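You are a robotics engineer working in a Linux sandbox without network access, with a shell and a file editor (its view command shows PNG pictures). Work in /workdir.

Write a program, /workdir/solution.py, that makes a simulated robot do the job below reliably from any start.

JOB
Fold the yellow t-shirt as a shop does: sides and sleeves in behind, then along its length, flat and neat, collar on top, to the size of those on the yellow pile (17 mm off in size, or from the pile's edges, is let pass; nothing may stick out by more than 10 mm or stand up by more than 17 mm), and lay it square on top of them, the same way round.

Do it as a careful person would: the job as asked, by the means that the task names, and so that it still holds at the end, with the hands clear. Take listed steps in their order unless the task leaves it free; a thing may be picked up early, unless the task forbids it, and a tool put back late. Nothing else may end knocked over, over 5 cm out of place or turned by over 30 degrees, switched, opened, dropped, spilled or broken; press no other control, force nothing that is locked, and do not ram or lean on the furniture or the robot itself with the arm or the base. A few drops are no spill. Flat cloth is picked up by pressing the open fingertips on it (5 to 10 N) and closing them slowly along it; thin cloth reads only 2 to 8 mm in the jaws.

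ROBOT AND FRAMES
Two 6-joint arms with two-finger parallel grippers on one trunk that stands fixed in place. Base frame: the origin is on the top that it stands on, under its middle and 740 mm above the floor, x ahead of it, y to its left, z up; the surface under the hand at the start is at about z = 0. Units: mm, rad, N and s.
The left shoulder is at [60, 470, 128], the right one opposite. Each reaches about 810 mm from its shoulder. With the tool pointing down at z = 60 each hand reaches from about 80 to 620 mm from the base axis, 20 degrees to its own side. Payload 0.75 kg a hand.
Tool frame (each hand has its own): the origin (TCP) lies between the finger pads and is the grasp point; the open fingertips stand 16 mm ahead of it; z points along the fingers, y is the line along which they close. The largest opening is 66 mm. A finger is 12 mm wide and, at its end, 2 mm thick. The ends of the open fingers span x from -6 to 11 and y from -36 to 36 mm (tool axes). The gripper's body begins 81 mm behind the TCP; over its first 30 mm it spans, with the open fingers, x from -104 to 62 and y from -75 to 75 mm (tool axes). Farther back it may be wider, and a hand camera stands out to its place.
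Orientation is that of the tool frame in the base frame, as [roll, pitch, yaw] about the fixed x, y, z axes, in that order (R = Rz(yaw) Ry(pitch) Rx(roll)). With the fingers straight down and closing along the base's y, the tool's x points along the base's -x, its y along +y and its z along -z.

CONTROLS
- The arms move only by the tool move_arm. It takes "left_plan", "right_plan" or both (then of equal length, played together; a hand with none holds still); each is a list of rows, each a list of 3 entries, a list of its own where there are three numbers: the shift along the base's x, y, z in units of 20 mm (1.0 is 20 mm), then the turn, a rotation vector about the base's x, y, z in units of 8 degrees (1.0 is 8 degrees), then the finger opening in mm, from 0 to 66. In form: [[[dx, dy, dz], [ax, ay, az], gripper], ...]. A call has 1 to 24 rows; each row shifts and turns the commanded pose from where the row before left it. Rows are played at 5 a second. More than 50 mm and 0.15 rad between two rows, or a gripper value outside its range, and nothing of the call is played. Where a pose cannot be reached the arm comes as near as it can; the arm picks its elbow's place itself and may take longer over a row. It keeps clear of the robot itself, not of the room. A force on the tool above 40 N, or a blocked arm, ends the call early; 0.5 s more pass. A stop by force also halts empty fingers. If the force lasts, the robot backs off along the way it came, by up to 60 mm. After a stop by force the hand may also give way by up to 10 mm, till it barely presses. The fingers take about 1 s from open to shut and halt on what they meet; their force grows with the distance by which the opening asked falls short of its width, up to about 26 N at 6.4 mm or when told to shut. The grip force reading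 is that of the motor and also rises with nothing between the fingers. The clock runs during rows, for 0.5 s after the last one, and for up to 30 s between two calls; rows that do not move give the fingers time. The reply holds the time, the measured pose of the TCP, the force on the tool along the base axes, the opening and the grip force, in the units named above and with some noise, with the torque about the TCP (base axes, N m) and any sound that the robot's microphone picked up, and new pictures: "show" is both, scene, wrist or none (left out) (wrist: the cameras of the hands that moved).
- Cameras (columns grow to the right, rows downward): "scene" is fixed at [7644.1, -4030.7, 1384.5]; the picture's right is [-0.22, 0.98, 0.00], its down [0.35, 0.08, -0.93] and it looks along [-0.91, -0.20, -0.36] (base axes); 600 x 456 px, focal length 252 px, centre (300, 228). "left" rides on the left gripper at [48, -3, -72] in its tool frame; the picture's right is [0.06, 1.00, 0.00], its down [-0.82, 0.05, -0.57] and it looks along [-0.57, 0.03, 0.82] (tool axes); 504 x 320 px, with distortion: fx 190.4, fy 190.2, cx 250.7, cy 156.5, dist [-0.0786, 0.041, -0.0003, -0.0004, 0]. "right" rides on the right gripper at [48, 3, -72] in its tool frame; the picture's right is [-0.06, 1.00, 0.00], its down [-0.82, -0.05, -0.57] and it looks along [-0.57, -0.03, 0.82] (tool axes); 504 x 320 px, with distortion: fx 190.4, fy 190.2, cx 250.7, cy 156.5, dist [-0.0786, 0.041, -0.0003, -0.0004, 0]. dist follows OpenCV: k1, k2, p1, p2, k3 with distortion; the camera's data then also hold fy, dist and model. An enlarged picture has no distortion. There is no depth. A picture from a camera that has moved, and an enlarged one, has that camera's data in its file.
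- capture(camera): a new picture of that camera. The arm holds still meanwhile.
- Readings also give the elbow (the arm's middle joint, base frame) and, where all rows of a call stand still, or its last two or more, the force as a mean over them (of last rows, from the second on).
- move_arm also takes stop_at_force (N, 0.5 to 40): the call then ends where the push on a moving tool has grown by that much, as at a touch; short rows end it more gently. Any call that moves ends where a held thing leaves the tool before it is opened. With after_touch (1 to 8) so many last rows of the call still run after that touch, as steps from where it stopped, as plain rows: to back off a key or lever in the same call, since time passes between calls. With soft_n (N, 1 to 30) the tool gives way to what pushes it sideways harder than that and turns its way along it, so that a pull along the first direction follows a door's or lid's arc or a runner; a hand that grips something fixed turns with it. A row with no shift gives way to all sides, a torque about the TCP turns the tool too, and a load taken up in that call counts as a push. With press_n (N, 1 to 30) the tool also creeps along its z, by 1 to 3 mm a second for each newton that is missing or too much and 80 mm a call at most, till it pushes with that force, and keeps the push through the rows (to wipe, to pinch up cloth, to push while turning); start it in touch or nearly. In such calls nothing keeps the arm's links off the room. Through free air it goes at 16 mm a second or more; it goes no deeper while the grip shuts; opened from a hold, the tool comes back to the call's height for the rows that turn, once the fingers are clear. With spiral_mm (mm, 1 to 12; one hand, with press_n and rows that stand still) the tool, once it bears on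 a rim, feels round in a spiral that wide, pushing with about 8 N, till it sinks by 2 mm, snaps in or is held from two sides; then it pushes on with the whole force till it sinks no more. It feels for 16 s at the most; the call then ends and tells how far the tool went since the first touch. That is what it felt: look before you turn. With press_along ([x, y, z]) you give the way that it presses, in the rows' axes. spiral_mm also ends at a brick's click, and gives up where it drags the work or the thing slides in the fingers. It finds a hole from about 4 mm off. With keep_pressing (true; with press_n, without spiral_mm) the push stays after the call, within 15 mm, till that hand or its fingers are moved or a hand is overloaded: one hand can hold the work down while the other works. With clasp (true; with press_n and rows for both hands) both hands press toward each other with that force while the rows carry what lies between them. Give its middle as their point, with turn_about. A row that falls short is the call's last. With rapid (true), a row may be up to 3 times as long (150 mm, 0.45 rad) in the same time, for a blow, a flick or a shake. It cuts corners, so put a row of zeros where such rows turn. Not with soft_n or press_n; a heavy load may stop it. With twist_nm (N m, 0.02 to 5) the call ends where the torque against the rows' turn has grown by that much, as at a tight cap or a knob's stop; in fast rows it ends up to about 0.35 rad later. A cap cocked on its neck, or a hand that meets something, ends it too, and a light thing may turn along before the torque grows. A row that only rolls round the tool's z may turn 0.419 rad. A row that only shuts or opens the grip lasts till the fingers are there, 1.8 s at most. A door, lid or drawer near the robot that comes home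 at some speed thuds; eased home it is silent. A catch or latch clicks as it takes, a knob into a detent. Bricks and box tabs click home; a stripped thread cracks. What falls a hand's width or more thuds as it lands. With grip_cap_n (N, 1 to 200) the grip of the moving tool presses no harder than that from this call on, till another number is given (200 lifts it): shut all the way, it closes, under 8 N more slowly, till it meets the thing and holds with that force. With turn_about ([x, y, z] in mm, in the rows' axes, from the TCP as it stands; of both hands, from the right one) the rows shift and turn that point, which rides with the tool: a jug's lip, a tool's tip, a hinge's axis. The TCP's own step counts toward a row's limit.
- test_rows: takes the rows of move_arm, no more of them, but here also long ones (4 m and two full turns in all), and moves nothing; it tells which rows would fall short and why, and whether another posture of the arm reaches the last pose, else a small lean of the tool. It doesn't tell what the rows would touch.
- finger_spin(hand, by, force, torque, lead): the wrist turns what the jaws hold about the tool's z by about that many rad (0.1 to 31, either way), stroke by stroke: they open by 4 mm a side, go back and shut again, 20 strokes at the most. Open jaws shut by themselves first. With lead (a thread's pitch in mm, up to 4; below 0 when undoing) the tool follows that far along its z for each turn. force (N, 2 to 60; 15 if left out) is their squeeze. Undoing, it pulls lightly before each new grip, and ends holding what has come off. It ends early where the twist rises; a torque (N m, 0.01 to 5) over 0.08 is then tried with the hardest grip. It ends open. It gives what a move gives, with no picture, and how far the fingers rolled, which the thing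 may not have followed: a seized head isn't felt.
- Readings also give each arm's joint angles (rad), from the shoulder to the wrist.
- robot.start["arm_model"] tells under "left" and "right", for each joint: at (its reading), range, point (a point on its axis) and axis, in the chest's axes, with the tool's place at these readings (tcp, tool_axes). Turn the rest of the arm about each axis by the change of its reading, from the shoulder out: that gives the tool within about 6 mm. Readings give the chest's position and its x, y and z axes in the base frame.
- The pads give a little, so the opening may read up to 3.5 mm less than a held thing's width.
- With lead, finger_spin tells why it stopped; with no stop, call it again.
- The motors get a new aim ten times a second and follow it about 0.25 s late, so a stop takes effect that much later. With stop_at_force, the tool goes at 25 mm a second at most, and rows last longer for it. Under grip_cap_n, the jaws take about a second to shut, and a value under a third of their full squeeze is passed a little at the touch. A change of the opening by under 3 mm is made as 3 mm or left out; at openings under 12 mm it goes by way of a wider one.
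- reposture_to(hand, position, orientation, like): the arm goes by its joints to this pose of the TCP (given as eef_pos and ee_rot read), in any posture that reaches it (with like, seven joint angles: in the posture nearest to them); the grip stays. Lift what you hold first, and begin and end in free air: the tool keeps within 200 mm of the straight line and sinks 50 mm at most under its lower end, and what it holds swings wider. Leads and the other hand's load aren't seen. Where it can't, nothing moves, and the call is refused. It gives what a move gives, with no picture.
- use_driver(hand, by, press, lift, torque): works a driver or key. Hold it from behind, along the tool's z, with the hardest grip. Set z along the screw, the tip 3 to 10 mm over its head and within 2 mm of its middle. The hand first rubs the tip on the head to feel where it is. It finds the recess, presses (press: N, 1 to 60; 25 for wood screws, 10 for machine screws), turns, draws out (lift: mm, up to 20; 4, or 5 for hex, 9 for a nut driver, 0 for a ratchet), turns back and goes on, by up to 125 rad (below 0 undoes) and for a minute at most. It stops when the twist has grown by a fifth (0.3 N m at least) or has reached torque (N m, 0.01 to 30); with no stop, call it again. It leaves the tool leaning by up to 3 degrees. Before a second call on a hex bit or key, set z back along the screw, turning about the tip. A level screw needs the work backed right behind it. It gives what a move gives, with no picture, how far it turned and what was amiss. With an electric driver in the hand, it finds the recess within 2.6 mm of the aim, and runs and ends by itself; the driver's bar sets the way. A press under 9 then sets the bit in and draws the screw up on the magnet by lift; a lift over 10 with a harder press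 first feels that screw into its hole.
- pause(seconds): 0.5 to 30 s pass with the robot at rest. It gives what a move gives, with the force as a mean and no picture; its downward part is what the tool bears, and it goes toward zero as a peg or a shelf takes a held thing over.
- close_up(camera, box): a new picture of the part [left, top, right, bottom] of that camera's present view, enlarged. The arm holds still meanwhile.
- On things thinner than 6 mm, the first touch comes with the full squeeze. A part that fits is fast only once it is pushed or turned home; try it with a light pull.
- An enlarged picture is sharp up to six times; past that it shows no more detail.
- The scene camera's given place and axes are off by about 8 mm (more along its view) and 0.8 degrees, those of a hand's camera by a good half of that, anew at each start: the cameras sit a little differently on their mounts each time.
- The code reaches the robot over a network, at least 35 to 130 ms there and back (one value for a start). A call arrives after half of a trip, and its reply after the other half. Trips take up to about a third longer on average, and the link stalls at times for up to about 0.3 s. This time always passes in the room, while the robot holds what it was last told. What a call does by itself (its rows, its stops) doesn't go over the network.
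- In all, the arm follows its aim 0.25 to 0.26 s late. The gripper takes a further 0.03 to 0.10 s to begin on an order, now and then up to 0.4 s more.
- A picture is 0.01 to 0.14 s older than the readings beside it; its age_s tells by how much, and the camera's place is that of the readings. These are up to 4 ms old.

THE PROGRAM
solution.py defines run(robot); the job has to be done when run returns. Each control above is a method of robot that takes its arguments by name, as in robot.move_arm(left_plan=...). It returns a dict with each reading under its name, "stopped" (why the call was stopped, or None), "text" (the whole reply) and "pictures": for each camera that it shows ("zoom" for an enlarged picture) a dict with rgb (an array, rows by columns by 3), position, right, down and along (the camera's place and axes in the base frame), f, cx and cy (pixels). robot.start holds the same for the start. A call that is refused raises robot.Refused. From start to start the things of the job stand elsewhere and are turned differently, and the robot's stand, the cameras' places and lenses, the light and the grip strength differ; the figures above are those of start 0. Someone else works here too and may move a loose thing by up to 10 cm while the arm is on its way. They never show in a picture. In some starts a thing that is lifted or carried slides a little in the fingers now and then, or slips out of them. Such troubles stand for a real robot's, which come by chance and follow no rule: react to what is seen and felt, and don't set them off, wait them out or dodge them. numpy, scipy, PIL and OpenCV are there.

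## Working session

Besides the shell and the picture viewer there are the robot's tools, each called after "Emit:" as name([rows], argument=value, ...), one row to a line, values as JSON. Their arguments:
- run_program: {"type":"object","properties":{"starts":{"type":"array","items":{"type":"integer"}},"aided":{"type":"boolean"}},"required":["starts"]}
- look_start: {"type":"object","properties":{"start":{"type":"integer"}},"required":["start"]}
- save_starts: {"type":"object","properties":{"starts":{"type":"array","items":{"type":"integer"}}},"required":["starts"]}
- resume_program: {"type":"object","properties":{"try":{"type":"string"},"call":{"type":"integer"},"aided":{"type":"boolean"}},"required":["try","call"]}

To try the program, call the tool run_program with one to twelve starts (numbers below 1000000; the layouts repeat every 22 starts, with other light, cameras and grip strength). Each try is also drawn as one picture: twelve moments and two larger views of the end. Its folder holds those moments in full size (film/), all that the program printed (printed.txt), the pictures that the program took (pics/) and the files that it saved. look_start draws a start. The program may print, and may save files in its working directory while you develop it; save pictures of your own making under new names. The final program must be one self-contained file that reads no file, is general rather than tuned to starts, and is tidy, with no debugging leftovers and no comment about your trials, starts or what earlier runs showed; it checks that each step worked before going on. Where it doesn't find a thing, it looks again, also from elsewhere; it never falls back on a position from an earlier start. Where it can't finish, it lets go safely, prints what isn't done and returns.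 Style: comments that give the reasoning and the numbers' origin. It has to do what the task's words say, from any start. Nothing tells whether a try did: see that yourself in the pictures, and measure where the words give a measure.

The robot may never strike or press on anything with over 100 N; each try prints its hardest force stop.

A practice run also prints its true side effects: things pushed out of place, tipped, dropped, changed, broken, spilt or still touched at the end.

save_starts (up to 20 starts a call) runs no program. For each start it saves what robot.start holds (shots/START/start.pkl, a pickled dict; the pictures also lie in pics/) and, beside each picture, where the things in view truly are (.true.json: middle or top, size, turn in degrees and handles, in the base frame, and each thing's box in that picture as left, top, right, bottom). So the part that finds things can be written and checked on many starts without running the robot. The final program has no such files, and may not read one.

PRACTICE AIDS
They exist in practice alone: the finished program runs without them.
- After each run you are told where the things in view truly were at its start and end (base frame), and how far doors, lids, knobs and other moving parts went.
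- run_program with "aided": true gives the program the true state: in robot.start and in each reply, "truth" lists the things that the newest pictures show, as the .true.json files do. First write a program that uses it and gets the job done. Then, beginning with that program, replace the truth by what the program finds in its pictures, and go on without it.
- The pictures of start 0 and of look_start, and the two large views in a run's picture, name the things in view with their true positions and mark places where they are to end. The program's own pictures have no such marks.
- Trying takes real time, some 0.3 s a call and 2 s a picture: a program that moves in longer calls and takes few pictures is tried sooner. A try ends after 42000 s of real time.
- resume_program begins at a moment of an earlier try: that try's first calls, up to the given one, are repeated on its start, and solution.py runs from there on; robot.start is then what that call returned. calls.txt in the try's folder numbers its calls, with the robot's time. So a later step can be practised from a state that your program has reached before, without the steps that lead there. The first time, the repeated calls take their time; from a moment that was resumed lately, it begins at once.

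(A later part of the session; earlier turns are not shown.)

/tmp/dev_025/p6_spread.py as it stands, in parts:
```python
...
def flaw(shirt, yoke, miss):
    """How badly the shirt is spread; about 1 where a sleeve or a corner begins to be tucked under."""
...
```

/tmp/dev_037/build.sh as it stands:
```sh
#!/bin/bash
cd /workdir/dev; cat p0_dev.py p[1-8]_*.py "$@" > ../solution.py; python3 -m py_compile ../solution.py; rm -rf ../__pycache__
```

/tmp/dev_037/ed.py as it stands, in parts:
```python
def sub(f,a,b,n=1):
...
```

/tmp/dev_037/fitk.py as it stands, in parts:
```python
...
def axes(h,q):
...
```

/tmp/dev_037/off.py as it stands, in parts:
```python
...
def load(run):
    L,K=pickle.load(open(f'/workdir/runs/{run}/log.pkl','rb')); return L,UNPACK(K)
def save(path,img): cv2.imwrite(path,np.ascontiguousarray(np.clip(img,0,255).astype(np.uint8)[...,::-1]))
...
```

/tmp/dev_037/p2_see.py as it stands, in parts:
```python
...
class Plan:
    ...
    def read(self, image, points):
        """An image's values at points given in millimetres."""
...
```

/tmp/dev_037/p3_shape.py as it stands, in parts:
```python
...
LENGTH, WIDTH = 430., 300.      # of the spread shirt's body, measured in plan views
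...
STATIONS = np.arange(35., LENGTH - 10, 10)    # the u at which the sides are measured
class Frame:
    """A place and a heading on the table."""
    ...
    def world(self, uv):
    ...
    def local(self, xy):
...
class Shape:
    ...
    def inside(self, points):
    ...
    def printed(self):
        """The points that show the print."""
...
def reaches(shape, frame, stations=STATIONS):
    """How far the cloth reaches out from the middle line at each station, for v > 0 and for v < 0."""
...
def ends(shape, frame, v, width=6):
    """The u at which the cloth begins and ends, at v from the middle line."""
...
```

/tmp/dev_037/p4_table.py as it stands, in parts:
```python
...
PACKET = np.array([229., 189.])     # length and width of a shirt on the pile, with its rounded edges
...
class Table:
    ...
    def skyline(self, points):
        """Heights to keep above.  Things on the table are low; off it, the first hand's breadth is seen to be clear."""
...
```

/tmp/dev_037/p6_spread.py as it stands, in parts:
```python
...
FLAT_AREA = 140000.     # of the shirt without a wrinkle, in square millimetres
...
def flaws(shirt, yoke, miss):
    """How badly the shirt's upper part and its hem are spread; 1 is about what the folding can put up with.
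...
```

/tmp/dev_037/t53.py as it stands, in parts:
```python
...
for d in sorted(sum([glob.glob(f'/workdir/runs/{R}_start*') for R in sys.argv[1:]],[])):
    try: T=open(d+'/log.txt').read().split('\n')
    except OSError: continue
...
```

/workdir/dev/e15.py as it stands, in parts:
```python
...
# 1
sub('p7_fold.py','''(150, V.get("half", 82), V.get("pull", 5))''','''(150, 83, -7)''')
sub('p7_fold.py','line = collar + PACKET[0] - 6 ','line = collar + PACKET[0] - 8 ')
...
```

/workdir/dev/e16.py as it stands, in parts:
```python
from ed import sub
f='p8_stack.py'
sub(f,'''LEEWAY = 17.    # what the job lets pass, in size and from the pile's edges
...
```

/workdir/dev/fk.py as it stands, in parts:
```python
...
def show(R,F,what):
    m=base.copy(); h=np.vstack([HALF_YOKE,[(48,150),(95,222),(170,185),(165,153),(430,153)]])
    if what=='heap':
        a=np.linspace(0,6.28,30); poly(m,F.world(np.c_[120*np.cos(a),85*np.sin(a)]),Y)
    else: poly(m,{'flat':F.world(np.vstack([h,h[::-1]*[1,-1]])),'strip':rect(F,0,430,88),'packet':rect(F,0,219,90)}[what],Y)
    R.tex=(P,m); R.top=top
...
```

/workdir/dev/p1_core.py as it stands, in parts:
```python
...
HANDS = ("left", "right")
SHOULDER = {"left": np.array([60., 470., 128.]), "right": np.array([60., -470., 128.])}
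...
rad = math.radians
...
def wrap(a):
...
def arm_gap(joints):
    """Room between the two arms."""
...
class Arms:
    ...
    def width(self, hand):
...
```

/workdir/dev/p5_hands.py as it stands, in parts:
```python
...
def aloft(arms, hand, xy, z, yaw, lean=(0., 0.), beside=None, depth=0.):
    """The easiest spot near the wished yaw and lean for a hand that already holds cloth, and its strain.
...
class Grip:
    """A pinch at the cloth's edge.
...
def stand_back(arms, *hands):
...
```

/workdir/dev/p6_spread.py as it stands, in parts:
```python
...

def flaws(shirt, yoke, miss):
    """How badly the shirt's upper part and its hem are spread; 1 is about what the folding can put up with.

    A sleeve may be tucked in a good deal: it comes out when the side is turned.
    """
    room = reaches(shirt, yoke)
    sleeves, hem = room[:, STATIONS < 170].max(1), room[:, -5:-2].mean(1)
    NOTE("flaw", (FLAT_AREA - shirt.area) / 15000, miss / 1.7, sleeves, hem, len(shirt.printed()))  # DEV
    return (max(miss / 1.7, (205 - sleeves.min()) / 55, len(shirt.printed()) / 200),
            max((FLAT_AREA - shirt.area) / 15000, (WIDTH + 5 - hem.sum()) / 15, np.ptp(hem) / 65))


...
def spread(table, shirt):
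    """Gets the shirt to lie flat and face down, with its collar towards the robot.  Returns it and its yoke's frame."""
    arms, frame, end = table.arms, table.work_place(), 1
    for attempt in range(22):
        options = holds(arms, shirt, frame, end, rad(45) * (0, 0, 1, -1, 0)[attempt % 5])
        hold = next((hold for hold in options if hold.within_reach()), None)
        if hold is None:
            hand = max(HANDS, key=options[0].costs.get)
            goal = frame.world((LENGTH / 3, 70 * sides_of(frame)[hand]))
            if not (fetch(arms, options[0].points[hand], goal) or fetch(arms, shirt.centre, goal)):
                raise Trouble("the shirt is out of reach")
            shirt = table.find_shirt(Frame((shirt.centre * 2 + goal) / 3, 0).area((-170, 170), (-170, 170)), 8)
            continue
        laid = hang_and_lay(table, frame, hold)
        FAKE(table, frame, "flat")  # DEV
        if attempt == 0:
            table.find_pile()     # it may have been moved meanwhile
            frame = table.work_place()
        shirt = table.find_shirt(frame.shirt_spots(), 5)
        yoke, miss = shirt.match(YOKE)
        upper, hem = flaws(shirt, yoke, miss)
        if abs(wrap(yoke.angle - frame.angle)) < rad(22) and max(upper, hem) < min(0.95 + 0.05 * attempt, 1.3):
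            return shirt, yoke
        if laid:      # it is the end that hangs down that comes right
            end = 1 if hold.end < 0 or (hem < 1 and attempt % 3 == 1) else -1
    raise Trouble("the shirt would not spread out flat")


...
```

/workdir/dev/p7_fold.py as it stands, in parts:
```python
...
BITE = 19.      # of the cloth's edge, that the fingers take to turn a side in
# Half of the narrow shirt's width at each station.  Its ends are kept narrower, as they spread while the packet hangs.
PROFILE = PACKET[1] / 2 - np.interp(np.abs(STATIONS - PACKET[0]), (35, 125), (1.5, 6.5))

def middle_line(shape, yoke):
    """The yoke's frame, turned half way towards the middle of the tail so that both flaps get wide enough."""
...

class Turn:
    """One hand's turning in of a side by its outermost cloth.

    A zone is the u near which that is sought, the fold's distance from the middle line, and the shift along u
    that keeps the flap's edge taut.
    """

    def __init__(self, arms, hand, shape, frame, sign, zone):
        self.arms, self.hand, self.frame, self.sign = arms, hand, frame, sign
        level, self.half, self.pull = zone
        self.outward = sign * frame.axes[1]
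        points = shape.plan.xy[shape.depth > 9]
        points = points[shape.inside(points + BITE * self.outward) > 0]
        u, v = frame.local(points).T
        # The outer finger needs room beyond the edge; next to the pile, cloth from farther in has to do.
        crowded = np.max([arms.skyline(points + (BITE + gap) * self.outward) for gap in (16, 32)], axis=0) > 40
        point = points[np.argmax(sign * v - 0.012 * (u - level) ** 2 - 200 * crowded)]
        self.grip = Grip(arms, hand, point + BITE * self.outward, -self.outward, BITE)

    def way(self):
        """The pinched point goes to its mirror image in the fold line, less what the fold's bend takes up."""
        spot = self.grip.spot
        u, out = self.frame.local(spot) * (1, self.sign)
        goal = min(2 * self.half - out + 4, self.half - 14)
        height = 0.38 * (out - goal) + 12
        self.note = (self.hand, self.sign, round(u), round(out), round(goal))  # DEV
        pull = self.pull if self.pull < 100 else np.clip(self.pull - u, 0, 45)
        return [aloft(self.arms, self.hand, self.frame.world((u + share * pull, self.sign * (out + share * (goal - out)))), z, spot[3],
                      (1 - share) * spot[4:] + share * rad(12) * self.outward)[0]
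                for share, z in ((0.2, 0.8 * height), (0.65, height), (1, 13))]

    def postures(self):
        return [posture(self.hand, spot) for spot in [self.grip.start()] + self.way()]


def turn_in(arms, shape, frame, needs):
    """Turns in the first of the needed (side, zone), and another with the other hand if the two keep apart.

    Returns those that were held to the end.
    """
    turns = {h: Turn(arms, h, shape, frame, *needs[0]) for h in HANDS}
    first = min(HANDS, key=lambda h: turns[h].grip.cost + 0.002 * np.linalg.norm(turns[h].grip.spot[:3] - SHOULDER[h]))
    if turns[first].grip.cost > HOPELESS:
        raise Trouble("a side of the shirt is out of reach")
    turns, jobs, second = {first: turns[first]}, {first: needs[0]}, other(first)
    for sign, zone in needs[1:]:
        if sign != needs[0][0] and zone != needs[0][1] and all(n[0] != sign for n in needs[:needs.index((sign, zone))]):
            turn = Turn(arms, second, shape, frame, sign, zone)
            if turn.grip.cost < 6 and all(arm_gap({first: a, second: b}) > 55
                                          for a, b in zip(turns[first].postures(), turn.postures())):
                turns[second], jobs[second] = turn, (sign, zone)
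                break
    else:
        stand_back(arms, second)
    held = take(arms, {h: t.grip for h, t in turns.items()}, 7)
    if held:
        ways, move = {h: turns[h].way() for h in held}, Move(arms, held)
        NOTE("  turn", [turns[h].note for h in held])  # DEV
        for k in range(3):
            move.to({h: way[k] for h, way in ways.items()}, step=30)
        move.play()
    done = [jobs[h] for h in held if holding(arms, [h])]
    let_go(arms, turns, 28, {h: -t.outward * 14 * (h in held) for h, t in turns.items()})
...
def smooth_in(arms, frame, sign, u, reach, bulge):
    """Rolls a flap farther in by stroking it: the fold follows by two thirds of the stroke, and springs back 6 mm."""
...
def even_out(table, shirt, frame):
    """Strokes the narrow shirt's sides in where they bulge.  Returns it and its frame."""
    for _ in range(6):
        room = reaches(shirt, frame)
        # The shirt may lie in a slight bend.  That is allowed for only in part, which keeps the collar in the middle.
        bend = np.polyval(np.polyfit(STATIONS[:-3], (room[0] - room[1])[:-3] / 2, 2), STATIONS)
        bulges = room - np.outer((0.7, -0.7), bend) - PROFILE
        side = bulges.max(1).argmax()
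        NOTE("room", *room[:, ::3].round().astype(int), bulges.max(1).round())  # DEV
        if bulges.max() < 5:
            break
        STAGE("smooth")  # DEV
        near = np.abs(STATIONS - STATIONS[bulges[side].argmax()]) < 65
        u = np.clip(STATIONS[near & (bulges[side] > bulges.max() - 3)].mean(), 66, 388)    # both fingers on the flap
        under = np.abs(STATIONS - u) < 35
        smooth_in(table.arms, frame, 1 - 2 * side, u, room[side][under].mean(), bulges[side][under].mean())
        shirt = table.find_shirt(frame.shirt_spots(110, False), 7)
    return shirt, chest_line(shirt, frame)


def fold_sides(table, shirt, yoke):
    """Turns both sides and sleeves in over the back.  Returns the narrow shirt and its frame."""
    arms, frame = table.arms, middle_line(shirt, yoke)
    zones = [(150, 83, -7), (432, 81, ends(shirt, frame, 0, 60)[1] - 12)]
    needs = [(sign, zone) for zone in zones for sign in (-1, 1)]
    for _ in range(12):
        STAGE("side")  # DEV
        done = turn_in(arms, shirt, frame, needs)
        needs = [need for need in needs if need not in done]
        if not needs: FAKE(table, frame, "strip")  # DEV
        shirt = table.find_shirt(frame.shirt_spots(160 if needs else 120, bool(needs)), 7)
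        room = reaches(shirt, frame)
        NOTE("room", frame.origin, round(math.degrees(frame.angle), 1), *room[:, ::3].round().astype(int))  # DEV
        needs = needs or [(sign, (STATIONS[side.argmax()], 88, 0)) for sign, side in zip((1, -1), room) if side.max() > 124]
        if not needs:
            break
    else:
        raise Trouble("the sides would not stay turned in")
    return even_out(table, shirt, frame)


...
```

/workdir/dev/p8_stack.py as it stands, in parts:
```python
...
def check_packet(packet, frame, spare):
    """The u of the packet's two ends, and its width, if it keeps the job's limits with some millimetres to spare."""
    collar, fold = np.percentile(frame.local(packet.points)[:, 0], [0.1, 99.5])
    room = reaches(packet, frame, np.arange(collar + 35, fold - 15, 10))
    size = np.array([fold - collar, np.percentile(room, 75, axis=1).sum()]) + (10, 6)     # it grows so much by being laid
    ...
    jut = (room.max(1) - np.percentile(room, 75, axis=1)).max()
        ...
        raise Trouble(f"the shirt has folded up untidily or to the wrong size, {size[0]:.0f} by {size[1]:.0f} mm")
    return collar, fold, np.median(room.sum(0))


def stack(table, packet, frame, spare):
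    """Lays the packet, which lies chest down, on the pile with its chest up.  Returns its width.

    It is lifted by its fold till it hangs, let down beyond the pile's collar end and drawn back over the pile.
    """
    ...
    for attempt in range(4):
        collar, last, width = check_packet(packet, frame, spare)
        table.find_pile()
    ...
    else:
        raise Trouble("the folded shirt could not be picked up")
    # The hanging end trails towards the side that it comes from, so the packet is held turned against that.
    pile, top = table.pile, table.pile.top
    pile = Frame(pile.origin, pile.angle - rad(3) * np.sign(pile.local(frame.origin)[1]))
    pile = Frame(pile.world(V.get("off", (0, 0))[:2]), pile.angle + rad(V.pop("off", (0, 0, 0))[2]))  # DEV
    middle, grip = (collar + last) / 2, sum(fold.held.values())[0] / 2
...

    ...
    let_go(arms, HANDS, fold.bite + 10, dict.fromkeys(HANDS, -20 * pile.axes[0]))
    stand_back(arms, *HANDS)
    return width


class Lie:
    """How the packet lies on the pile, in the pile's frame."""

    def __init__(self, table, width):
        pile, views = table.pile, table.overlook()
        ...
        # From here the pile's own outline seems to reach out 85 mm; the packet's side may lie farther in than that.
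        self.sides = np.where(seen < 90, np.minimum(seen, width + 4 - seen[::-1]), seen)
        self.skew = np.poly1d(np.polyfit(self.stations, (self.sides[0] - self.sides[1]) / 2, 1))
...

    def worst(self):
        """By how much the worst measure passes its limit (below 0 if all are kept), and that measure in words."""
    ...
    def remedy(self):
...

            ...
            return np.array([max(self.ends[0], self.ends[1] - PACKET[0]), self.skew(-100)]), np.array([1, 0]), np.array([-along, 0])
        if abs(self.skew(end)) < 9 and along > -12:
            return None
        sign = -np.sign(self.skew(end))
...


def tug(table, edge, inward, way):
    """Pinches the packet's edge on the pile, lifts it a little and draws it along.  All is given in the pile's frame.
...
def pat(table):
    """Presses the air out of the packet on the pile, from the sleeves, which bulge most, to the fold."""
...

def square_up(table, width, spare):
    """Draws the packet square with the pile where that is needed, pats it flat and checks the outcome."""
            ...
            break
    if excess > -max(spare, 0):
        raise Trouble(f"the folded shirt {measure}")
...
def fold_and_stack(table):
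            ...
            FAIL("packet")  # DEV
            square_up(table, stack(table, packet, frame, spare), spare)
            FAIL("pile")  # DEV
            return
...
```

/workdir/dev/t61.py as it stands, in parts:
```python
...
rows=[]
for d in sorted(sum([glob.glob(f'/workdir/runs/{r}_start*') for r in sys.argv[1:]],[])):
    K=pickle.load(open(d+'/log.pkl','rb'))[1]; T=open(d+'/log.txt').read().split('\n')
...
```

```bash
cd /workdir/dev; cat > e17.py <<'EOF'
from ed import sub
f='p6_spread.py'
sub(f,'''    """How badly the shirt's upper part and its hem are spread; 1 is about what the folding can put up with.

    A sleeve may be tucked in a good deal: it comes out when the side is turned.
    """''','''    """How badly the shirt is spread; 1 is about what the folding can put up with.

    A spread sleeve reaches out 200 to 250 mm.  One that is tucked in would end up crumpled inside the packet.
    """''')
sub(f,'def flaws(','def flaw(')
sub(f,'''    return (max(miss / 1.7, (205 - sleeves.min()) / 55, len(shirt.printed()) / 200),
            max((FLAT_AREA - shirt.area) / 15000, (WIDTH + 5 - hem.sum()) / 15, np.ptp(hem) / 65))''',
'''    return max(miss / 1.7, (250 - sleeves.min()) / 52, len(shirt.printed()) / 200,
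               (FLAT_AREA - shirt.area) / 15000, (WIDTH + 5 - hem.sum()) / 15, np.ptp(hem) / 65)''')
sub(f,'''        upper, hem = flaws(shirt, yoke, miss)
        if abs(wrap(yoke.angle - frame.angle)) < rad(22) and max(upper, hem) < min(0.95 + 0.05 * attempt, 1.3):''',
'''        if flaw(shirt, yoke, miss) < min(0.9 + 0.05 * attempt, 1.4) and abs(wrap(yoke.angle - frame.angle)) < rad(22):''')
sub(f,'''            end = 1 if hold.end < 0 or (hem < 1 and attempt % 3 == 1) else -1''','''            end = -hold.end''')

f='p7_fold.py'
s=open(f).read()
a=s.index('class Turn:'); b=s.index('    def postures(self):')
s=s[:a]+'''class Turn:
    """One hand's turning in of a side, by the outermost cloth of its sleeve or of its hem.

    `flat` is the shirt as it lay spread, `shape` as it lies now.
    """

    def __init__(self, arms, hand, flat, shape, frame, sign, part):
        self.arms, self.hand, self.frame, self.sign = arms, hand, frame, sign
        self.outward = sign * frame.axes[1]
        points = shape.plan.xy[shape.depth > 9]
        points = points[shape.inside(points + BITE * self.outward) > 0]
        u, out = (frame.local(points) * (1, sign)).T
        # The outer finger needs room beyond the edge; next to the pile, cloth from farther in has to do.
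        crowded = np.max([arms.skyline(points + (BITE + gap) * self.outward) for gap in (16, 32)], axis=0) > 40
        astray = 0.012 * (u - 150) ** 2 if part == "sleeve" else 0.003 * (u - LENGTH) ** 2
        best = np.argmax(out - astray - 200 * crowded)
        self.grip = Grip(arms, hand, points[best] + BITE * self.outward, -self.outward, BITE)
        if part == "sleeve":
            self.mirror, self.pull = 85, -3
        else:
            # The sleeve has drawn the hem's corner up and inwards.  Pulled back, it makes the flap's edge taut.
            lost = reaches(flat, frame)[int(sign < 0), -5:-2].mean() - BITE - out[best]
            self.mirror, self.pull = 79 - np.clip(lost, 0, 34) / 2, np.clip(ends(flat, frame, 0, 60)[1] - 12 - u[best], 0, 45)

    def way(self):
        """The pinched point goes in an arc to its mirror image in the line where the fold is to be."""
        spot = self.grip.spot
        u, out = self.frame.local(spot) * (1, self.sign)
        shift = np.array([self.pull, -max(2 * (out - self.mirror), 20)])
        height = 12 - 0.38 * shift[1]
        self.note = (self.hand, self.sign, round(u), round(out), round(out + shift[1]))  # DEV
        return [aloft(self.arms, self.hand, self.frame.world(((u, out) + share * shift) * (1, self.sign)), z, spot[3],
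                      (1 - share) * spot[4:] + share * rad(12) * self.outward)[0]
                for share, z in ((0.2, 0.8 * height), (0.65, height), (1, 13))]

'''+s[b:]
open(f,'w').write(s)
sub(f,'''def turn_in(arms, shape, frame, needs):
    """Turns in the first of the needed (side, zone),''','''def turn_in(arms, flat, shape, frame, needs):
    """Turns in the first of the needed (side, part),''')
sub(f,'Turn(arms, h, shape, frame, *needs[0])','Turn(arms, h, flat, shape, frame, *needs[0])')
sub(f,'''    for sign, zone in needs[1:]:
        if sign != needs[0][0] and zone != needs[0][1] and all(n[0] != sign for n in needs[:needs.index((sign, zone))]):
            turn = Turn(arms, second, shape, frame, sign, zone)
            if turn.grip.cost < 6 and all(arm_gap({first: a, second: b}) > 55
                                          for a, b in zip(turns[first].postures(), turn.postures())):
                turns[second], jobs[second] = turn, (sign, zone)
                break
    else:
        stand_back(arms, second)
''','''    sign, part = needs[0]
    if part == "sleeve" and needs[1:2] == [(-sign, "hem")]:
        turn = Turn(arms, second, flat, shape, frame, *needs[1])
        if turn.grip.cost < 6 and all(arm_gap({first: a, second: b}) > 55
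                                      for a, b in zip(turns[first].postures(), turn.postures())):
            turns[second], jobs[second] = turn, needs[1]
    if second not in turns:
        stand_back(arms, second)
''')
sub(f,'''def fold_sides(table, shirt, yoke):''','''def fold_sides(table, flat, yoke):''')
sub(f,'''    arms, frame = table.arms, middle_line(shirt, yoke)
    zones = [(150, 83, -7), (432, 81, ends(shirt, frame, 0, 60)[1] - 12)]
    needs = [(sign, zone) for zone in zones for sign in (-1, 1)]
''','''    arms, shirt, frame = table.arms, flat, middle_line(flat, yoke)
    needs = [(sign, part) for part in ("sleeve", "hem") for sign in (-1, 1)]
''')
sub(f,'turn_in(arms, shirt, frame, needs)','turn_in(arms, flat, shirt, frame, needs)')
sub(f,'''        needs = needs or [(sign, (STATIONS[side.argmax()], 88, 0)) for sign, side in zip((1, -1), room) if side.max() > 124]
''','''        # What has flopped back by more than strokes can mend is turned again.
        needs = needs or [(sign, "sleeve" if STATIONS[side.argmax()] < 280 else "hem")
                          for sign, side in zip((1, -1), room - PROFILE) if side.max() > 35]
''')
sub(f,'''# Half of the narrow shirt's width at each station.  Its ends are kept narrower, as they spread while the packet hangs.
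PROFILE = PACKET[1] / 2 - np.interp(np.abs(STATIONS - PACKET[0]), (35, 125), (1.5, 6.5))''',
'''# Half of the narrow shirt's width at each station.  The shoulders are kept narrower, as they spread while the
# packet hangs, and the tail more so, as it has to stay hidden behind them.
PROFILE = PACKET[1] / 2 - np.interp(STATIONS, (100, 190, 260, 390), (7, 3, 3, 12))''')
sub(f,'''    for _ in range(6):
        room = reaches(shirt, frame)
''','''    stroked = []
    for _ in range(6):
        room = reaches(shirt, frame)
''')
sub(f,'''        smooth_in(table.arms, frame, 1 - 2 * side, u, room[side][under].mean(), bulges[side][under].mean())
''','''        more = 4 * sum(side == s and abs(u - near) < 50 for s, near in stroked)     # where it has sprung back before
        smooth_in(table.arms, frame, 1 - 2 * side, u, room[side][under].mean(), bulges[side][under].mean() + more)
        stroked.append((side, u))
'''.replace("abs(u - near) < 50 for s, near in","abs(u - place) < 50 for s, place in"))

f='p8_stack.py'
sub(f,"ends, and its width, if it","ends, if it")
sub(f,"return collar, fold, np.median(room.sum(0))","return collar, fold")
sub(f,"with its chest up.  Returns its width.","with its chest up.")
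sub(f,"collar, last, width = check","collar, last = check")
sub(f,'''    # The hanging end trails towards the side that it comes from, so the packet is held turned against that.
    pile, top = table.pile, table.pile.top
    pile = Frame(pile.origin, pile.angle - rad(3) * np.sign(pile.local(frame.origin)[1]))
''','''    pile, top = table.pile, table.pile.top
''')
sub(f,'''    stand_back(arms, *HANDS)
    return width
''','''    stand_back(arms, *HANDS)
''')
sub(f,"def __init__(self, table, width):","def __init__(self, table):")
sub(f,"np.where(seen < 90, np.minimum(seen, width + 4 - seen[::-1]), seen)","np.where(seen < 88, np.minimum(seen, PACKET[1] - 4 - seen[::-1]), seen)")
sub(f,'''        if abs(self.skew(end)) < 9 and along > -12:
''','''        if abs(self.skew(end)) < 12 and along > -12:     # drawing at a side also widens the packet a little
''')
s=open(f).read(); a=s.index('def square_up('); b=s.index('    if excess > -max(spare, 0):')
s=s[:a]+'''def square_up(table, spare):
    """Draws the packet square with the pile where that is needed, pats it flat and checks the outcome."""
    for _ in range(3):
        remedy = Lie(table).remedy()
        if remedy is None or not tug(table, *remedy):
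            break
    pat(table)
    excess, measure = Lie(table).worst()
'''+s[b:]
open(f,'w').write(s)
sub(f,'''            square_up(table, stack(table, packet, frame, spare), spare)
''','''            stack(table, packet, frame, spare)
            square_up(table, spare)
''')
sub('fk.py','(48,150),(95,222),(170,185)','(48,150),(95,225),(170,185)')
EOF
python3 e17.py; ./build.sh x.py; ./dryall.sh 0 13 20 15; python3 t40.py 038 394:0:8,394:15:30 8 3
```

```text
--- 0 sim time 328 cpu 22  FAKE: 
--- 13 sim time 319 cpu 23  FAKE: 
    stack 350 TIGHT arms 26 pole 174 intrusion 0 joints -0.06
--- 20 sim time 315 cpu 25  FAKE: 
    side 137 TIGHT arms 84 pole 168 intrusion 29 joints -0.11 8/14r[568. 137.  29.]p181i17 9/
--- 15 sim time 326 cpu 23  FAKE: 
```

View /tmp/a.png

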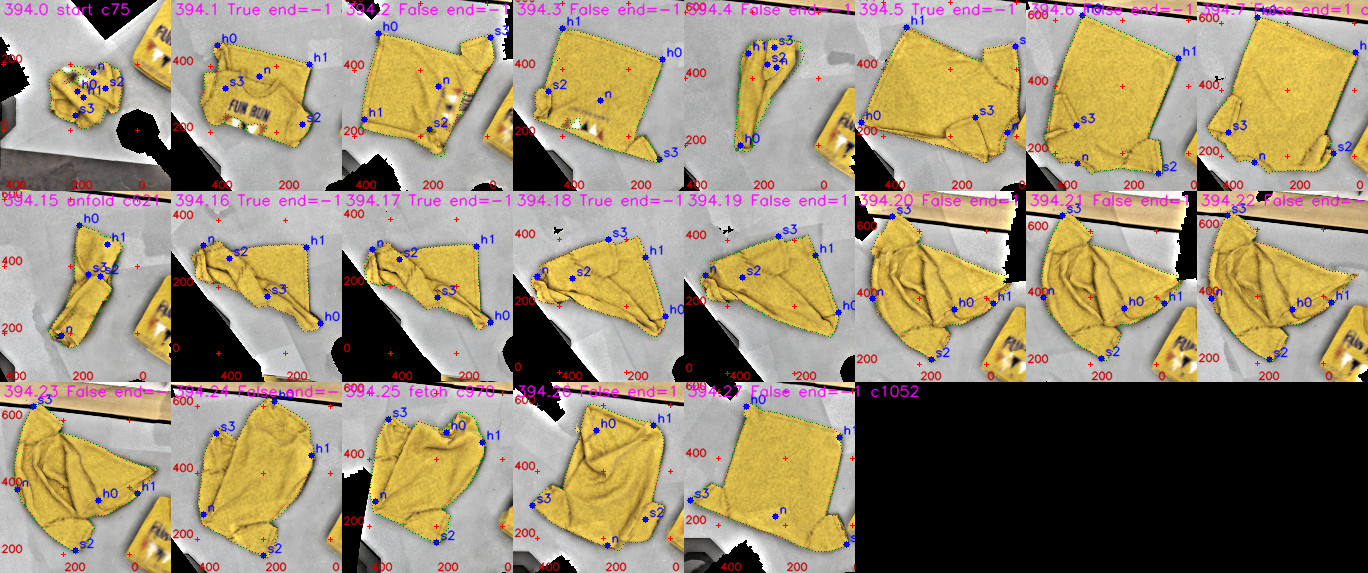

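```bash
cd /workdir/dev; cat > t62.py <<'EOF'
# hang pinches: lean, reach, width
from off import *
rows=[]
for d in sorted(sum([glob.glob(f'/workdir/runs/{r}_start*') for r in sys.argv[1:]],[])):
    L=pickle.load(open(d+'/log.pkl','rb'))[0]; T=open(d+'/log.txt').read().split('\n'); st=''
    for i,l in enumerate(T):
        if l.startswith('====='): st=l
        if l.startswith('#'): n=int(l.split()[0][1:])
        if l.startswith('pinched') and 'hang' in st:
            P=eval(l[8:].replace(' stopped',''))
            for h in P:
                r=Rotation.from_euler('xyz',L[n-1][2][h+'_ee_rot']).as_matrix(); w2=L[n][2][h+'_width']
                rows.append((w2,P[h][1],math.degrees(math.acos(-r[2,2])),math.degrees(math.asin(r[2,1])),math.degrees(math.asin(r[2,0])),np.linalg.norm(np.array(P[h][0][:2])-SHOULDER[h][:2]),P[h][0][2],P[h][2],'True' in st))
                if w2<.5: print(d[-12:],n,h,np.round(rows[-1],1),P[h][0])
R=np.array(rows); print(len(R))
for a,b in((0,10),(10,20),(20,30),(30,38),(38,44),(44,60)):
    m=(R[:,2]>=a)&(R[:,2]<b); print(a,b,m.sum(),(R[m,0]<.5).sum(),np.median(R[m,0]))
EOF
python3 t62.py 036 037 038; python3 t53.py 038 | cut -c1-200 | tail -20
```

```text
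036_start333 243 left [  0.    0.4   2.   -0.4   1.9 245.7  -0.4   2.6   0. ] [245.3, 308.6, -0.4]
036_start341 122 right [  0.    0.   12.4   0.  -12.4 581.6   2.4   3.2   0. ] [416.9, -10.8, 2.4]
037_start357 130 right [  0.    0.   13.4   3.7 -12.9 588.3   1.5   2.1   0. ] [406.4, 5.5, 1.5]
037_start364 461 left [  0.    0.   17.9  -2.3  17.7 311.2   1.5   3.8   1. ] [230.4, 209.6, 1.5]
037_start364 494 left [  0.    0.   18.1  -2.9  17.8 314.5   2.    1.6   1. ] [227.2, 203.6, 2.0]
037_start368 513 right [  0.    0.   49.1   0.1 -49.1 757.    8.3   3.5   1. ] [512.0, 137.3, 8.3]
037_start369 215 left [  0.    7.   19.6  -0.1 -19.6 486.    3.4   0.7   0. ] [-239.1, 86.9, 3.4]
037_start369 244 left [  0.    0.   27.7  -0.2 -27.7 637.5   4.4   0.5   0. ] [-323.3, -39.4, 4.4]
037_start369 349 left [  0.    1.5  27.9  -0.8 -27.9 669.1   3.3   1.2   0. ] [-485.6, 82.7, 3.3]
038_start378 988 right [  0.    0.    0.8   0.3  -0.7 576.9  -5.2   6.3   0. ] [363.5, 20.6, -5.2]
038_start394 669 right [  0.    0.    9.8  -3.3  -9.2 592.6   5.6   2.    1. ] [95.3, 121.5, 5.6]
038_start394 732 right [  0.    0.    2.2   0.5  -2.2 575.    1.8   3.    0. ] [151.2, 97.7, 1.8]
038_start394 846 left [  0.    5.2   2.    1.8   0.9 347.5   1.3   3.5   0. ] [369.4, 311.8, 1.3]
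355
0 10 172 5 2.9
10 20 78 5 2.8
20 30 61 2 2.9
30 38 30 0 3.2
38 44 7 0 2.5
44 60 7 1 2.9
038_389 #798 unfold n24 w0.0 z395.2 slip[11]
038_394 #203 False-1 n17 w0.0/2.0 z126.9 slip[5]; #847 False-1 n2 w0.0/2.6 z43.6 slip[2]; #876 False-1 n5 w66.0/66.0 z385. SHORT
```

Emit:
run_program(starts=[396,400,401,402,406,407,408,411,412,416,417,409], aided=true)

```text
start 396: the program ran to its end; ended at 639 s after 622 calls; force stops 0; side effects: none; picture: runs/039_start396/film.png
truly, at the start (base frame, mm): yellow t-shirt middle [137.0, 153.0, 24.0], its own corners (two of the hem, then the upper outer ends) [[125.0, 181.0, 1.0], [117.0, 157.0, 1.0], [169.0, 108.0, 1.0], [55.0, 154.0, 7.0]], the middle of its top edge [197.0, 163.0, 10.0], 23% lying open; tape roll middle [491.0, -406.0, 24.0], turned -88.0 degrees; forme leaflet middle [521.0, -697.0, 133.0], turned 2.0 degrees; card box middle [720.0, -378.0, 18.0], turned 100.0 degrees
truly, at the end (base frame, mm): yellow t-shirt middle [162.0, -219.0, 74.0], its own corners (two of the hem, then the upper outer ends) [[212.0, -152.0, 67.0], [256.0, -205.0, 67.0], [234.0, -237.0, 75.0], [176.0, -203.0, 68.0]], the middle of its top edge [255.0, -148.0, 64.0], 28% lying open; folded yellow t-shirt middle [167.0, -211.0, 52.0], turned -59.0 degrees; folded yellow t-shirt middle [166.0, -216.0, 31.0], turned -58.0 degrees; folded yellow t-shirt middle [174.0, -218.0, 10.0], turned -60.0 degrees
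The shirt is folded and lies on the pile.

start 400: the program ran to its end; ended at 1007 s after 927 calls; force stops 0; side effects: none; picture: runs/039_start400/film.png
truly, at the start (base frame, mm): yellow t-shirt middle [45.0, 149.0, 24.0], its own corners (two of the hem, then the upper outer ends) [[23.0, 170.0, 1.0], [25.0, 145.0, 1.0], [90.0, 119.0, 1.0], [-32.0, 120.0, 7.0]], the middle of its top edge [97.0, 181.0, 10.0], 23% lying open; tape roll middle [534.0, -348.0, 24.0], turned -77.0 degrees; forme leaflet middle [617.0, -627.0, 133.0], turned 13.0 degrees; folded yellow t-shirt middle [222.0, -191.0, 52.0], turned -67.0 degrees; folded yellow t-shirt middle [221.0, -186.0, 31.0], turned -66.0 degrees; folded yellow t-shirt middle [229.0, -189.0, 10.0], turned -69.0 degrees; wood type e block middle [466.0, -864.0, 12.0], turned 13.0 degrees; card box middle [754.0, -278.0, 18.0], turned 111.0 degrees
truly, at the end (base frame, mm): yellow t-shirt middle [356.0, 195.0, 16.0], its own corners (two of the hem, then the upper outer ends) [[540.0, 181.0, 21.0], [543.0, 193.0, 18.0], [281.0, 141.0, 7.0], [387.0, 258.0, 2.0]], the middle of its top edge [190.0, 244.0, 2.0], 37% lying open; folded yellow t-shirt middle [222.0, -191.0, 52.0], turned -67.0 degrees; folded yellow t-shirt middle [221.0, -186.0, 31.0], turned -66.0 degrees; folded yellow t-shirt middle [229.0, -189.0, 10.0], turned -69.0 degrees
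Beginning again: the shirt would not spread out flat.
crash

start 401: the program ran to its end; ended at 646 s after 732 calls; force stops 0; side effects: none; picture: runs/039_start401/film.png
truly, at the start (base frame, mm): yellow t-shirt middle [175.0, 26.0, 24.0], its own corners (two of the hem, then the upper outer ends) [[165.0, 55.0, 1.0], [155.0, 32.0, 1.0], [201.0, -22.0, 1.0], [93.0, 37.0, 7.0]], the middle of its top edge [235.0, 29.0, 10.0], 23% lying open; folded yellow t-shirt middle [197.0, -212.0, 52.0], turned -124.0 degrees; folded yellow t-shirt middle [194.0, -207.0, 31.0], turned -123.0 degrees; folded yellow t-shirt middle [196.0, -216.0, 10.0], turned -126.0 degrees
truly, at the end (base frame, mm): yellow t-shirt middle [190.0, -213.0, 74.0], its own corners (two of the hem, then the upper outer ends) [[273.0, -234.0, 69.0], [242.0, -282.0, 70.0], [206.0, -282.0, 75.0], [199.0, -248.0, 77.0]], the middle of its top edge [295.0, -270.0, 63.0], 28% lying open; folded yellow t-shirt middle [197.0, -212.0, 52.0], turned -124.0 degrees; folded yellow t-shirt middle [194.0, -207.0, 31.0], turned -123.0 degrees; folded yellow t-shirt middle [196.0, -216.0, 10.0], turned -126.0 degrees
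Beginning again: the arms have no clear way.
The shirt is folded and lies on the pile.

start 402: the program ran to its end; ended at 571 s after 544 calls; force stops 0; side effects: none; picture: runs/039_start402/film.png
truly, at the start (base frame, mm): tape roll middle [328.0, -565.0, 24.0], turned -104.0 degrees; card box middle [556.0, -602.0, 18.0], turned 84.0 degrees; forme leaflet middle [277.0, -853.0, 133.0], turned -14.0 degrees
truly, at the end (base frame, mm): yellow t-shirt middle [194.0, -171.0, 75.0], its own corners (two of the hem, then the upper outer ends) [[263.0, -170.0, 72.0], [272.0, -235.0, 64.0], [257.0, -204.0, 82.0], [247.0, -134.0, 73.0]], the middle of its top edge [309.0, -187.0, 66.0], 28% lying open; folded yellow t-shirt middle [203.0, -176.0, 52.0], turned -103.0 degrees; folded yellow t-shirt middle [205.0, -175.0, 31.0], turned -102.0 degrees; folded yellow t-shirt middle [206.0, -183.0, 10.0], turned -105.0 degrees
The shirt is folded and lies on the pile.

start 406: the program ran to its end; ended at 878 s after 799 calls; force stops 0; side effects: none; picture: runs/039_start406/film.png
truly, at the start (base frame, mm): yellow t-shirt middle [124.0, 121.0, 24.0], its own corners (two of the hem, then the upper outer ends) [[115.0, 150.0, 1.0], [104.0, 128.0, 1.0], [150.0, 73.0, 1.0], [42.0, 133.0, 7.0]], the middle of its top edge [184.0, 124.0, 10.0], 23% lying open; tape roll middle [567.0, -378.0, 24.0], turned -77.0 degrees; forme leaflet middle [654.0, -656.0, 133.0], turned 13.0 degrees
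truly, at the end (base frame, mm): yellow t-shirt middle [192.0, -214.0, 74.0], its own corners (two of the hem, then the upper outer ends) [[280.0, -209.0, 65.0], [271.0, -278.0, 71.0], [241.0, -261.0, 80.0], [222.0, -186.0, 72.0]], the middle of its top edge [309.0, -220.0, 66.0], 29% lying open; folded yellow t-shirt middle [201.0, -210.0, 52.0], turned -96.0 degrees; folded yellow t-shirt middle [198.0, -212.0, 31.0], turned -95.0 degrees; folded yellow t-shirt middle [203.0, -216.0, 10.0], turned -97.0 degrees
Beginning again: the shirt has folded up untidily or to the wrong size, 234 by 171 mm.
The shirt is folded and lies on the pile.

start 407: the program ran to its end; ended at 492 s after 526 calls; force stops 0; side effects: none; picture: runs/039_start407/film.png
truly, at the start (base frame, mm): yellow t-shirt middle [139.0, 141.0, 24.0], its own corners (two of the hem, then the upper outer ends) [[124.0, 168.0, 1.0], [118.0, 143.0, 1.0], [173.0, 99.0, 1.0], [56.0, 137.0, 7.0]], the middle of its top edge [197.0, 156.0, 10.0], 23% lying open; tape roll middle [547.0, -458.0, 24.0], turned -84.0 degrees; forme leaflet middle [596.0, -746.0, 133.0], turned 6.0 degrees; card box middle [774.0, -415.0, 18.0], turned 104.0 degrees
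truly, at the end (base frame, mm): yellow t-shirt middle [152.0, -273.0, 74.0], its own corners (two of the hem, then the upper outer ends) [[257.0, -267.0, 72.0], [243.0, -352.0, 71.0], [175.0, -249.0, 78.0], [168.0, -311.0, 74.0]], the middle of its top edge [262.0, -290.0, 68.0], 28% lying open; folded yellow t-shirt middle [165.0, -272.0, 52.0], turned -102.0 degrees; folded yellow t-shirt middle [162.0, -274.0, 31.0], turned -101.0 degrees; folded yellow t-shirt middle [167.0, -279.0, 10.0], turned -104.0 degrees
The shirt is folded and lies on the pile.

start 408: the program ran to its end; ended at 445 s after 415 calls; force stops 0; side effects: none; picture: runs/039_start408/film.png
truly, at the start (base frame, mm): tape roll middle [355.0, -552.0, 24.0], turned -101.0 degrees; card box middle [584.0, -576.0, 18.0], turned 87.0 degrees; forme leaflet middle [319.0, -842.0, 133.0], turned -11.0 degrees
truly, at the end (base frame, mm): yellow t-shirt middle [70.0, -221.0, 74.0], its own corners (two of the hem, then the upper outer ends) [[160.0, -152.0, 67.0], [162.0, -250.0, 71.0], [96.0, -186.0, 75.0], [93.0, -249.0, 75.0]], the middle of its top edge [187.0, -205.0, 64.0], 29% lying open; folded yellow t-shirt middle [84.0, -222.0, 52.0], turned -82.0 degrees; folded yellow t-shirt middle [83.0, -224.0, 31.0], turned -81.0 degrees; folded yellow t-shirt middle [90.0, -227.0, 10.0], turned -83.0 degrees
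The shirt is folded and lies on the pile.

start 411: the program ran to its end; ended at 389 s after 405 calls; force stops 0; side effects: none; picture: runs/039_start411/film.png
truly, at the start (base frame, mm): yellow t-shirt middle [9.0, 161.0, 24.0], its own corners (two of the hem, then the upper outer ends) [[8.0, 192.0, 1.0], [-8.0, 172.0, 1.0], [22.0, 108.0, 1.0], [-66.0, 193.0, 7.0]], the middle of its top edge [69.0, 149.0, 10.0], 24% lying open; tape roll middle [381.0, -480.0, 24.0], turned -94.0 degrees; card box middle [611.0, -476.0, 18.0], turned 94.0 degrees; forme leaflet middle [380.0, -772.0, 133.0], turned -4.0 degrees; card box middle [682.0, 511.0, 18.0], turned 81.0 degrees
truly, at the end (base frame, mm): yellow t-shirt middle [34.0, -210.0, 75.0], its own corners (two of the hem, then the upper outer ends) [[99.0, -147.0, 70.0], [134.0, -207.0, 68.0], [40.0, -178.0, 81.0], [53.0, -209.0, 67.0]], the middle of its top edge [140.0, -152.0, 69.0], 29% lying open; folded yellow t-shirt middle [40.0, -208.0, 52.0], turned -66.0 degrees; folded yellow t-shirt middle [38.0, -213.0, 31.0], turned -65.0 degrees; folded yellow t-shirt middle [46.0, -216.0, 10.0], turned -68.0 degrees
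The shirt is folded and lies on the pile.

start 412: the program ran to its end; ended at 341 s after 340 calls; force stops 0; side effects: none; picture: runs/039_start412/film.png
truly, at the start (base frame, mm): tape roll middle [495.0, -413.0, 24.0], turned -87.0 degrees; forme leaflet middle [528.0, -703.0, 133.0], turned 3.0 degrees; card box middle [724.0, -383.0, 18.0], turned 101.0 degrees; folded yellow t-shirt middle [253.0, -103.0, 52.0], turned -103.0 degrees; folded yellow t-shirt middle [250.0, -107.0, 31.0], turned -102.0 degrees; folded yellow t-shirt middle [255.0, -112.0, 10.0], turned -104.0 degrees
truly, at the end (base frame, mm): yellow t-shirt middle [242.0, -100.0, 76.0], its own corners (two of the hem, then the upper outer ends) [[344.0, -107.0, 65.0], [325.0, -155.0, 73.0], [276.0, -74.0, 85.0], [226.0, -134.0, 79.0]], the middle of its top edge [359.0, -114.0, 64.0], 27% lying open; folded yellow t-shirt middle [253.0, -103.0, 52.0], turned -103.0 degrees
The shirt is folded and lies on the pile.

start 416: the program ran to its end; ended at 547 s after 562 calls; force stops 0; side effects: none; picture: runs/039_start416/film.png
truly, at the start (base frame, mm): yellow t-shirt middle [118.0, 148.0, 24.0], its own corners (two of the hem, then the upper outer ends) [[119.0, 178.0, 1.0], [101.0, 160.0, 1.0], [127.0, 94.0, 1.0], [45.0, 186.0, 7.0]], the middle of its top edge [176.0, 131.0, 10.0], 23% lying open; tape roll middle [445.0, -468.0, 24.0], turned -96.0 degrees; forme leaflet middle [433.0, -760.0, 133.0], turned -6.0 degrees; card box middle [676.0, -473.0, 18.0], turned 92.0 degrees; folded yellow t-shirt middle [251.0, -118.0, 10.0], turned -125.0 degrees
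truly, at the end (base frame, mm): yellow t-shirt middle [248.0, -106.0, 74.0], its own corners (two of the hem, then the upper outer ends) [[331.0, -125.0, 76.0], [303.0, -198.0, 64.0], [262.0, -141.0, 69.0], [319.0, -66.0, 72.0]], the middle of its top edge [354.0, -157.0, 65.0], 29% lying open; folded yellow t-shirt middle [252.0, -115.0, 52.0], turned -123.0 degrees; folded yellow t-shirt middle [249.0, -110.0, 31.0], turned -122.0 degrees
The shirt is folded and lies on the pile.

start 417: the program ran to its end; ended at 410 s after 389 calls; force stops 0; side effects: none; picture: runs/039_start417/film.png
truly, at the start (base frame, mm): tape roll middle [323.0, -461.0, 24.0], turned -98.0 degrees; card box middle [554.0, -473.0, 18.0], turned 90.0 degrees; forme leaflet middle [302.0, -752.0, 133.0], turned -8.0 degrees
truly, at the end (base frame, mm): yellow t-shirt middle [-14.0, -249.0, 74.0], its own corners (two of the hem, then the upper outer ends) [[62.0, -205.0, 68.0], [81.0, -274.0, 72.0], [21.0, -195.0, 85.0], [27.0, -274.0, 69.0]], the middle of its top edge [96.0, -220.0, 62.0], 28% lying open; folded yellow t-shirt middle [-15.0, -245.0, 52.0], turned -76.0 degrees; folded yellow t-shirt middle [-17.0, -249.0, 31.0], turned -75.0 degrees; folded yellow t-shirt middle [-9.0, -251.0, 10.0], turned -77.0 degrees
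The shirt is folded and lies on the pile.

start 409: the program ran to its end; ended at 627 s after 617 calls; force stops 0; side effects: none; picture: runs/039_start409/film.png
truly, at the start (base frame, mm): yellow t-shirt middle [195.0, 89.0, 24.0], its own corners (two of the hem, then the upper outer ends) [[177.0, 113.0, 1.0], [174.0, 88.0, 1.0], [235.0, 52.0, 1.0], [114.0, 73.0, 7.0]], the middle of its top edge [251.0, 112.0, 10.0], 24% lying open; tape roll middle [531.0, -497.0, 24.0], turned -90.0 degrees; folded yellow t-shirt middle [229.0, -265.0, 52.0], turned -118.0 degrees; folded yellow t-shirt middle [225.0, -260.0, 31.0], turned -117.0 degrees; folded yellow t-shirt middle [228.0, -268.0, 10.0], turned -120.0 degrees; forme leaflet middle [552.0, -788.0, 133.0], turned 0.0 degrees; card box middle [761.0, -476.0, 18.0], turned 98.0 degrees
truly, at the end (base frame, mm): yellow t-shirt middle [220.0, -262.0, 74.0], its own corners (two of the hem, then the upper outer ends) [[315.0, -277.0, 71.0], [288.0, -328.0, 68.0], [250.0, -299.0, 70.0], [264.0, -251.0, 71.0]], the middle of its top edge [322.0, -312.0, 64.0], 27% lying open; folded yellow t-shirt middle [229.0, -265.0, 52.0], turned -118.0 degrees; folded yellow t-shirt middle [225.0, -260.0, 31.0], turned -117.0 degrees; folded yellow t-shirt middle [228.0, -268.0, 10.0], turned -120.0 degrees
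The shirt is folded and lies on the pile.
```

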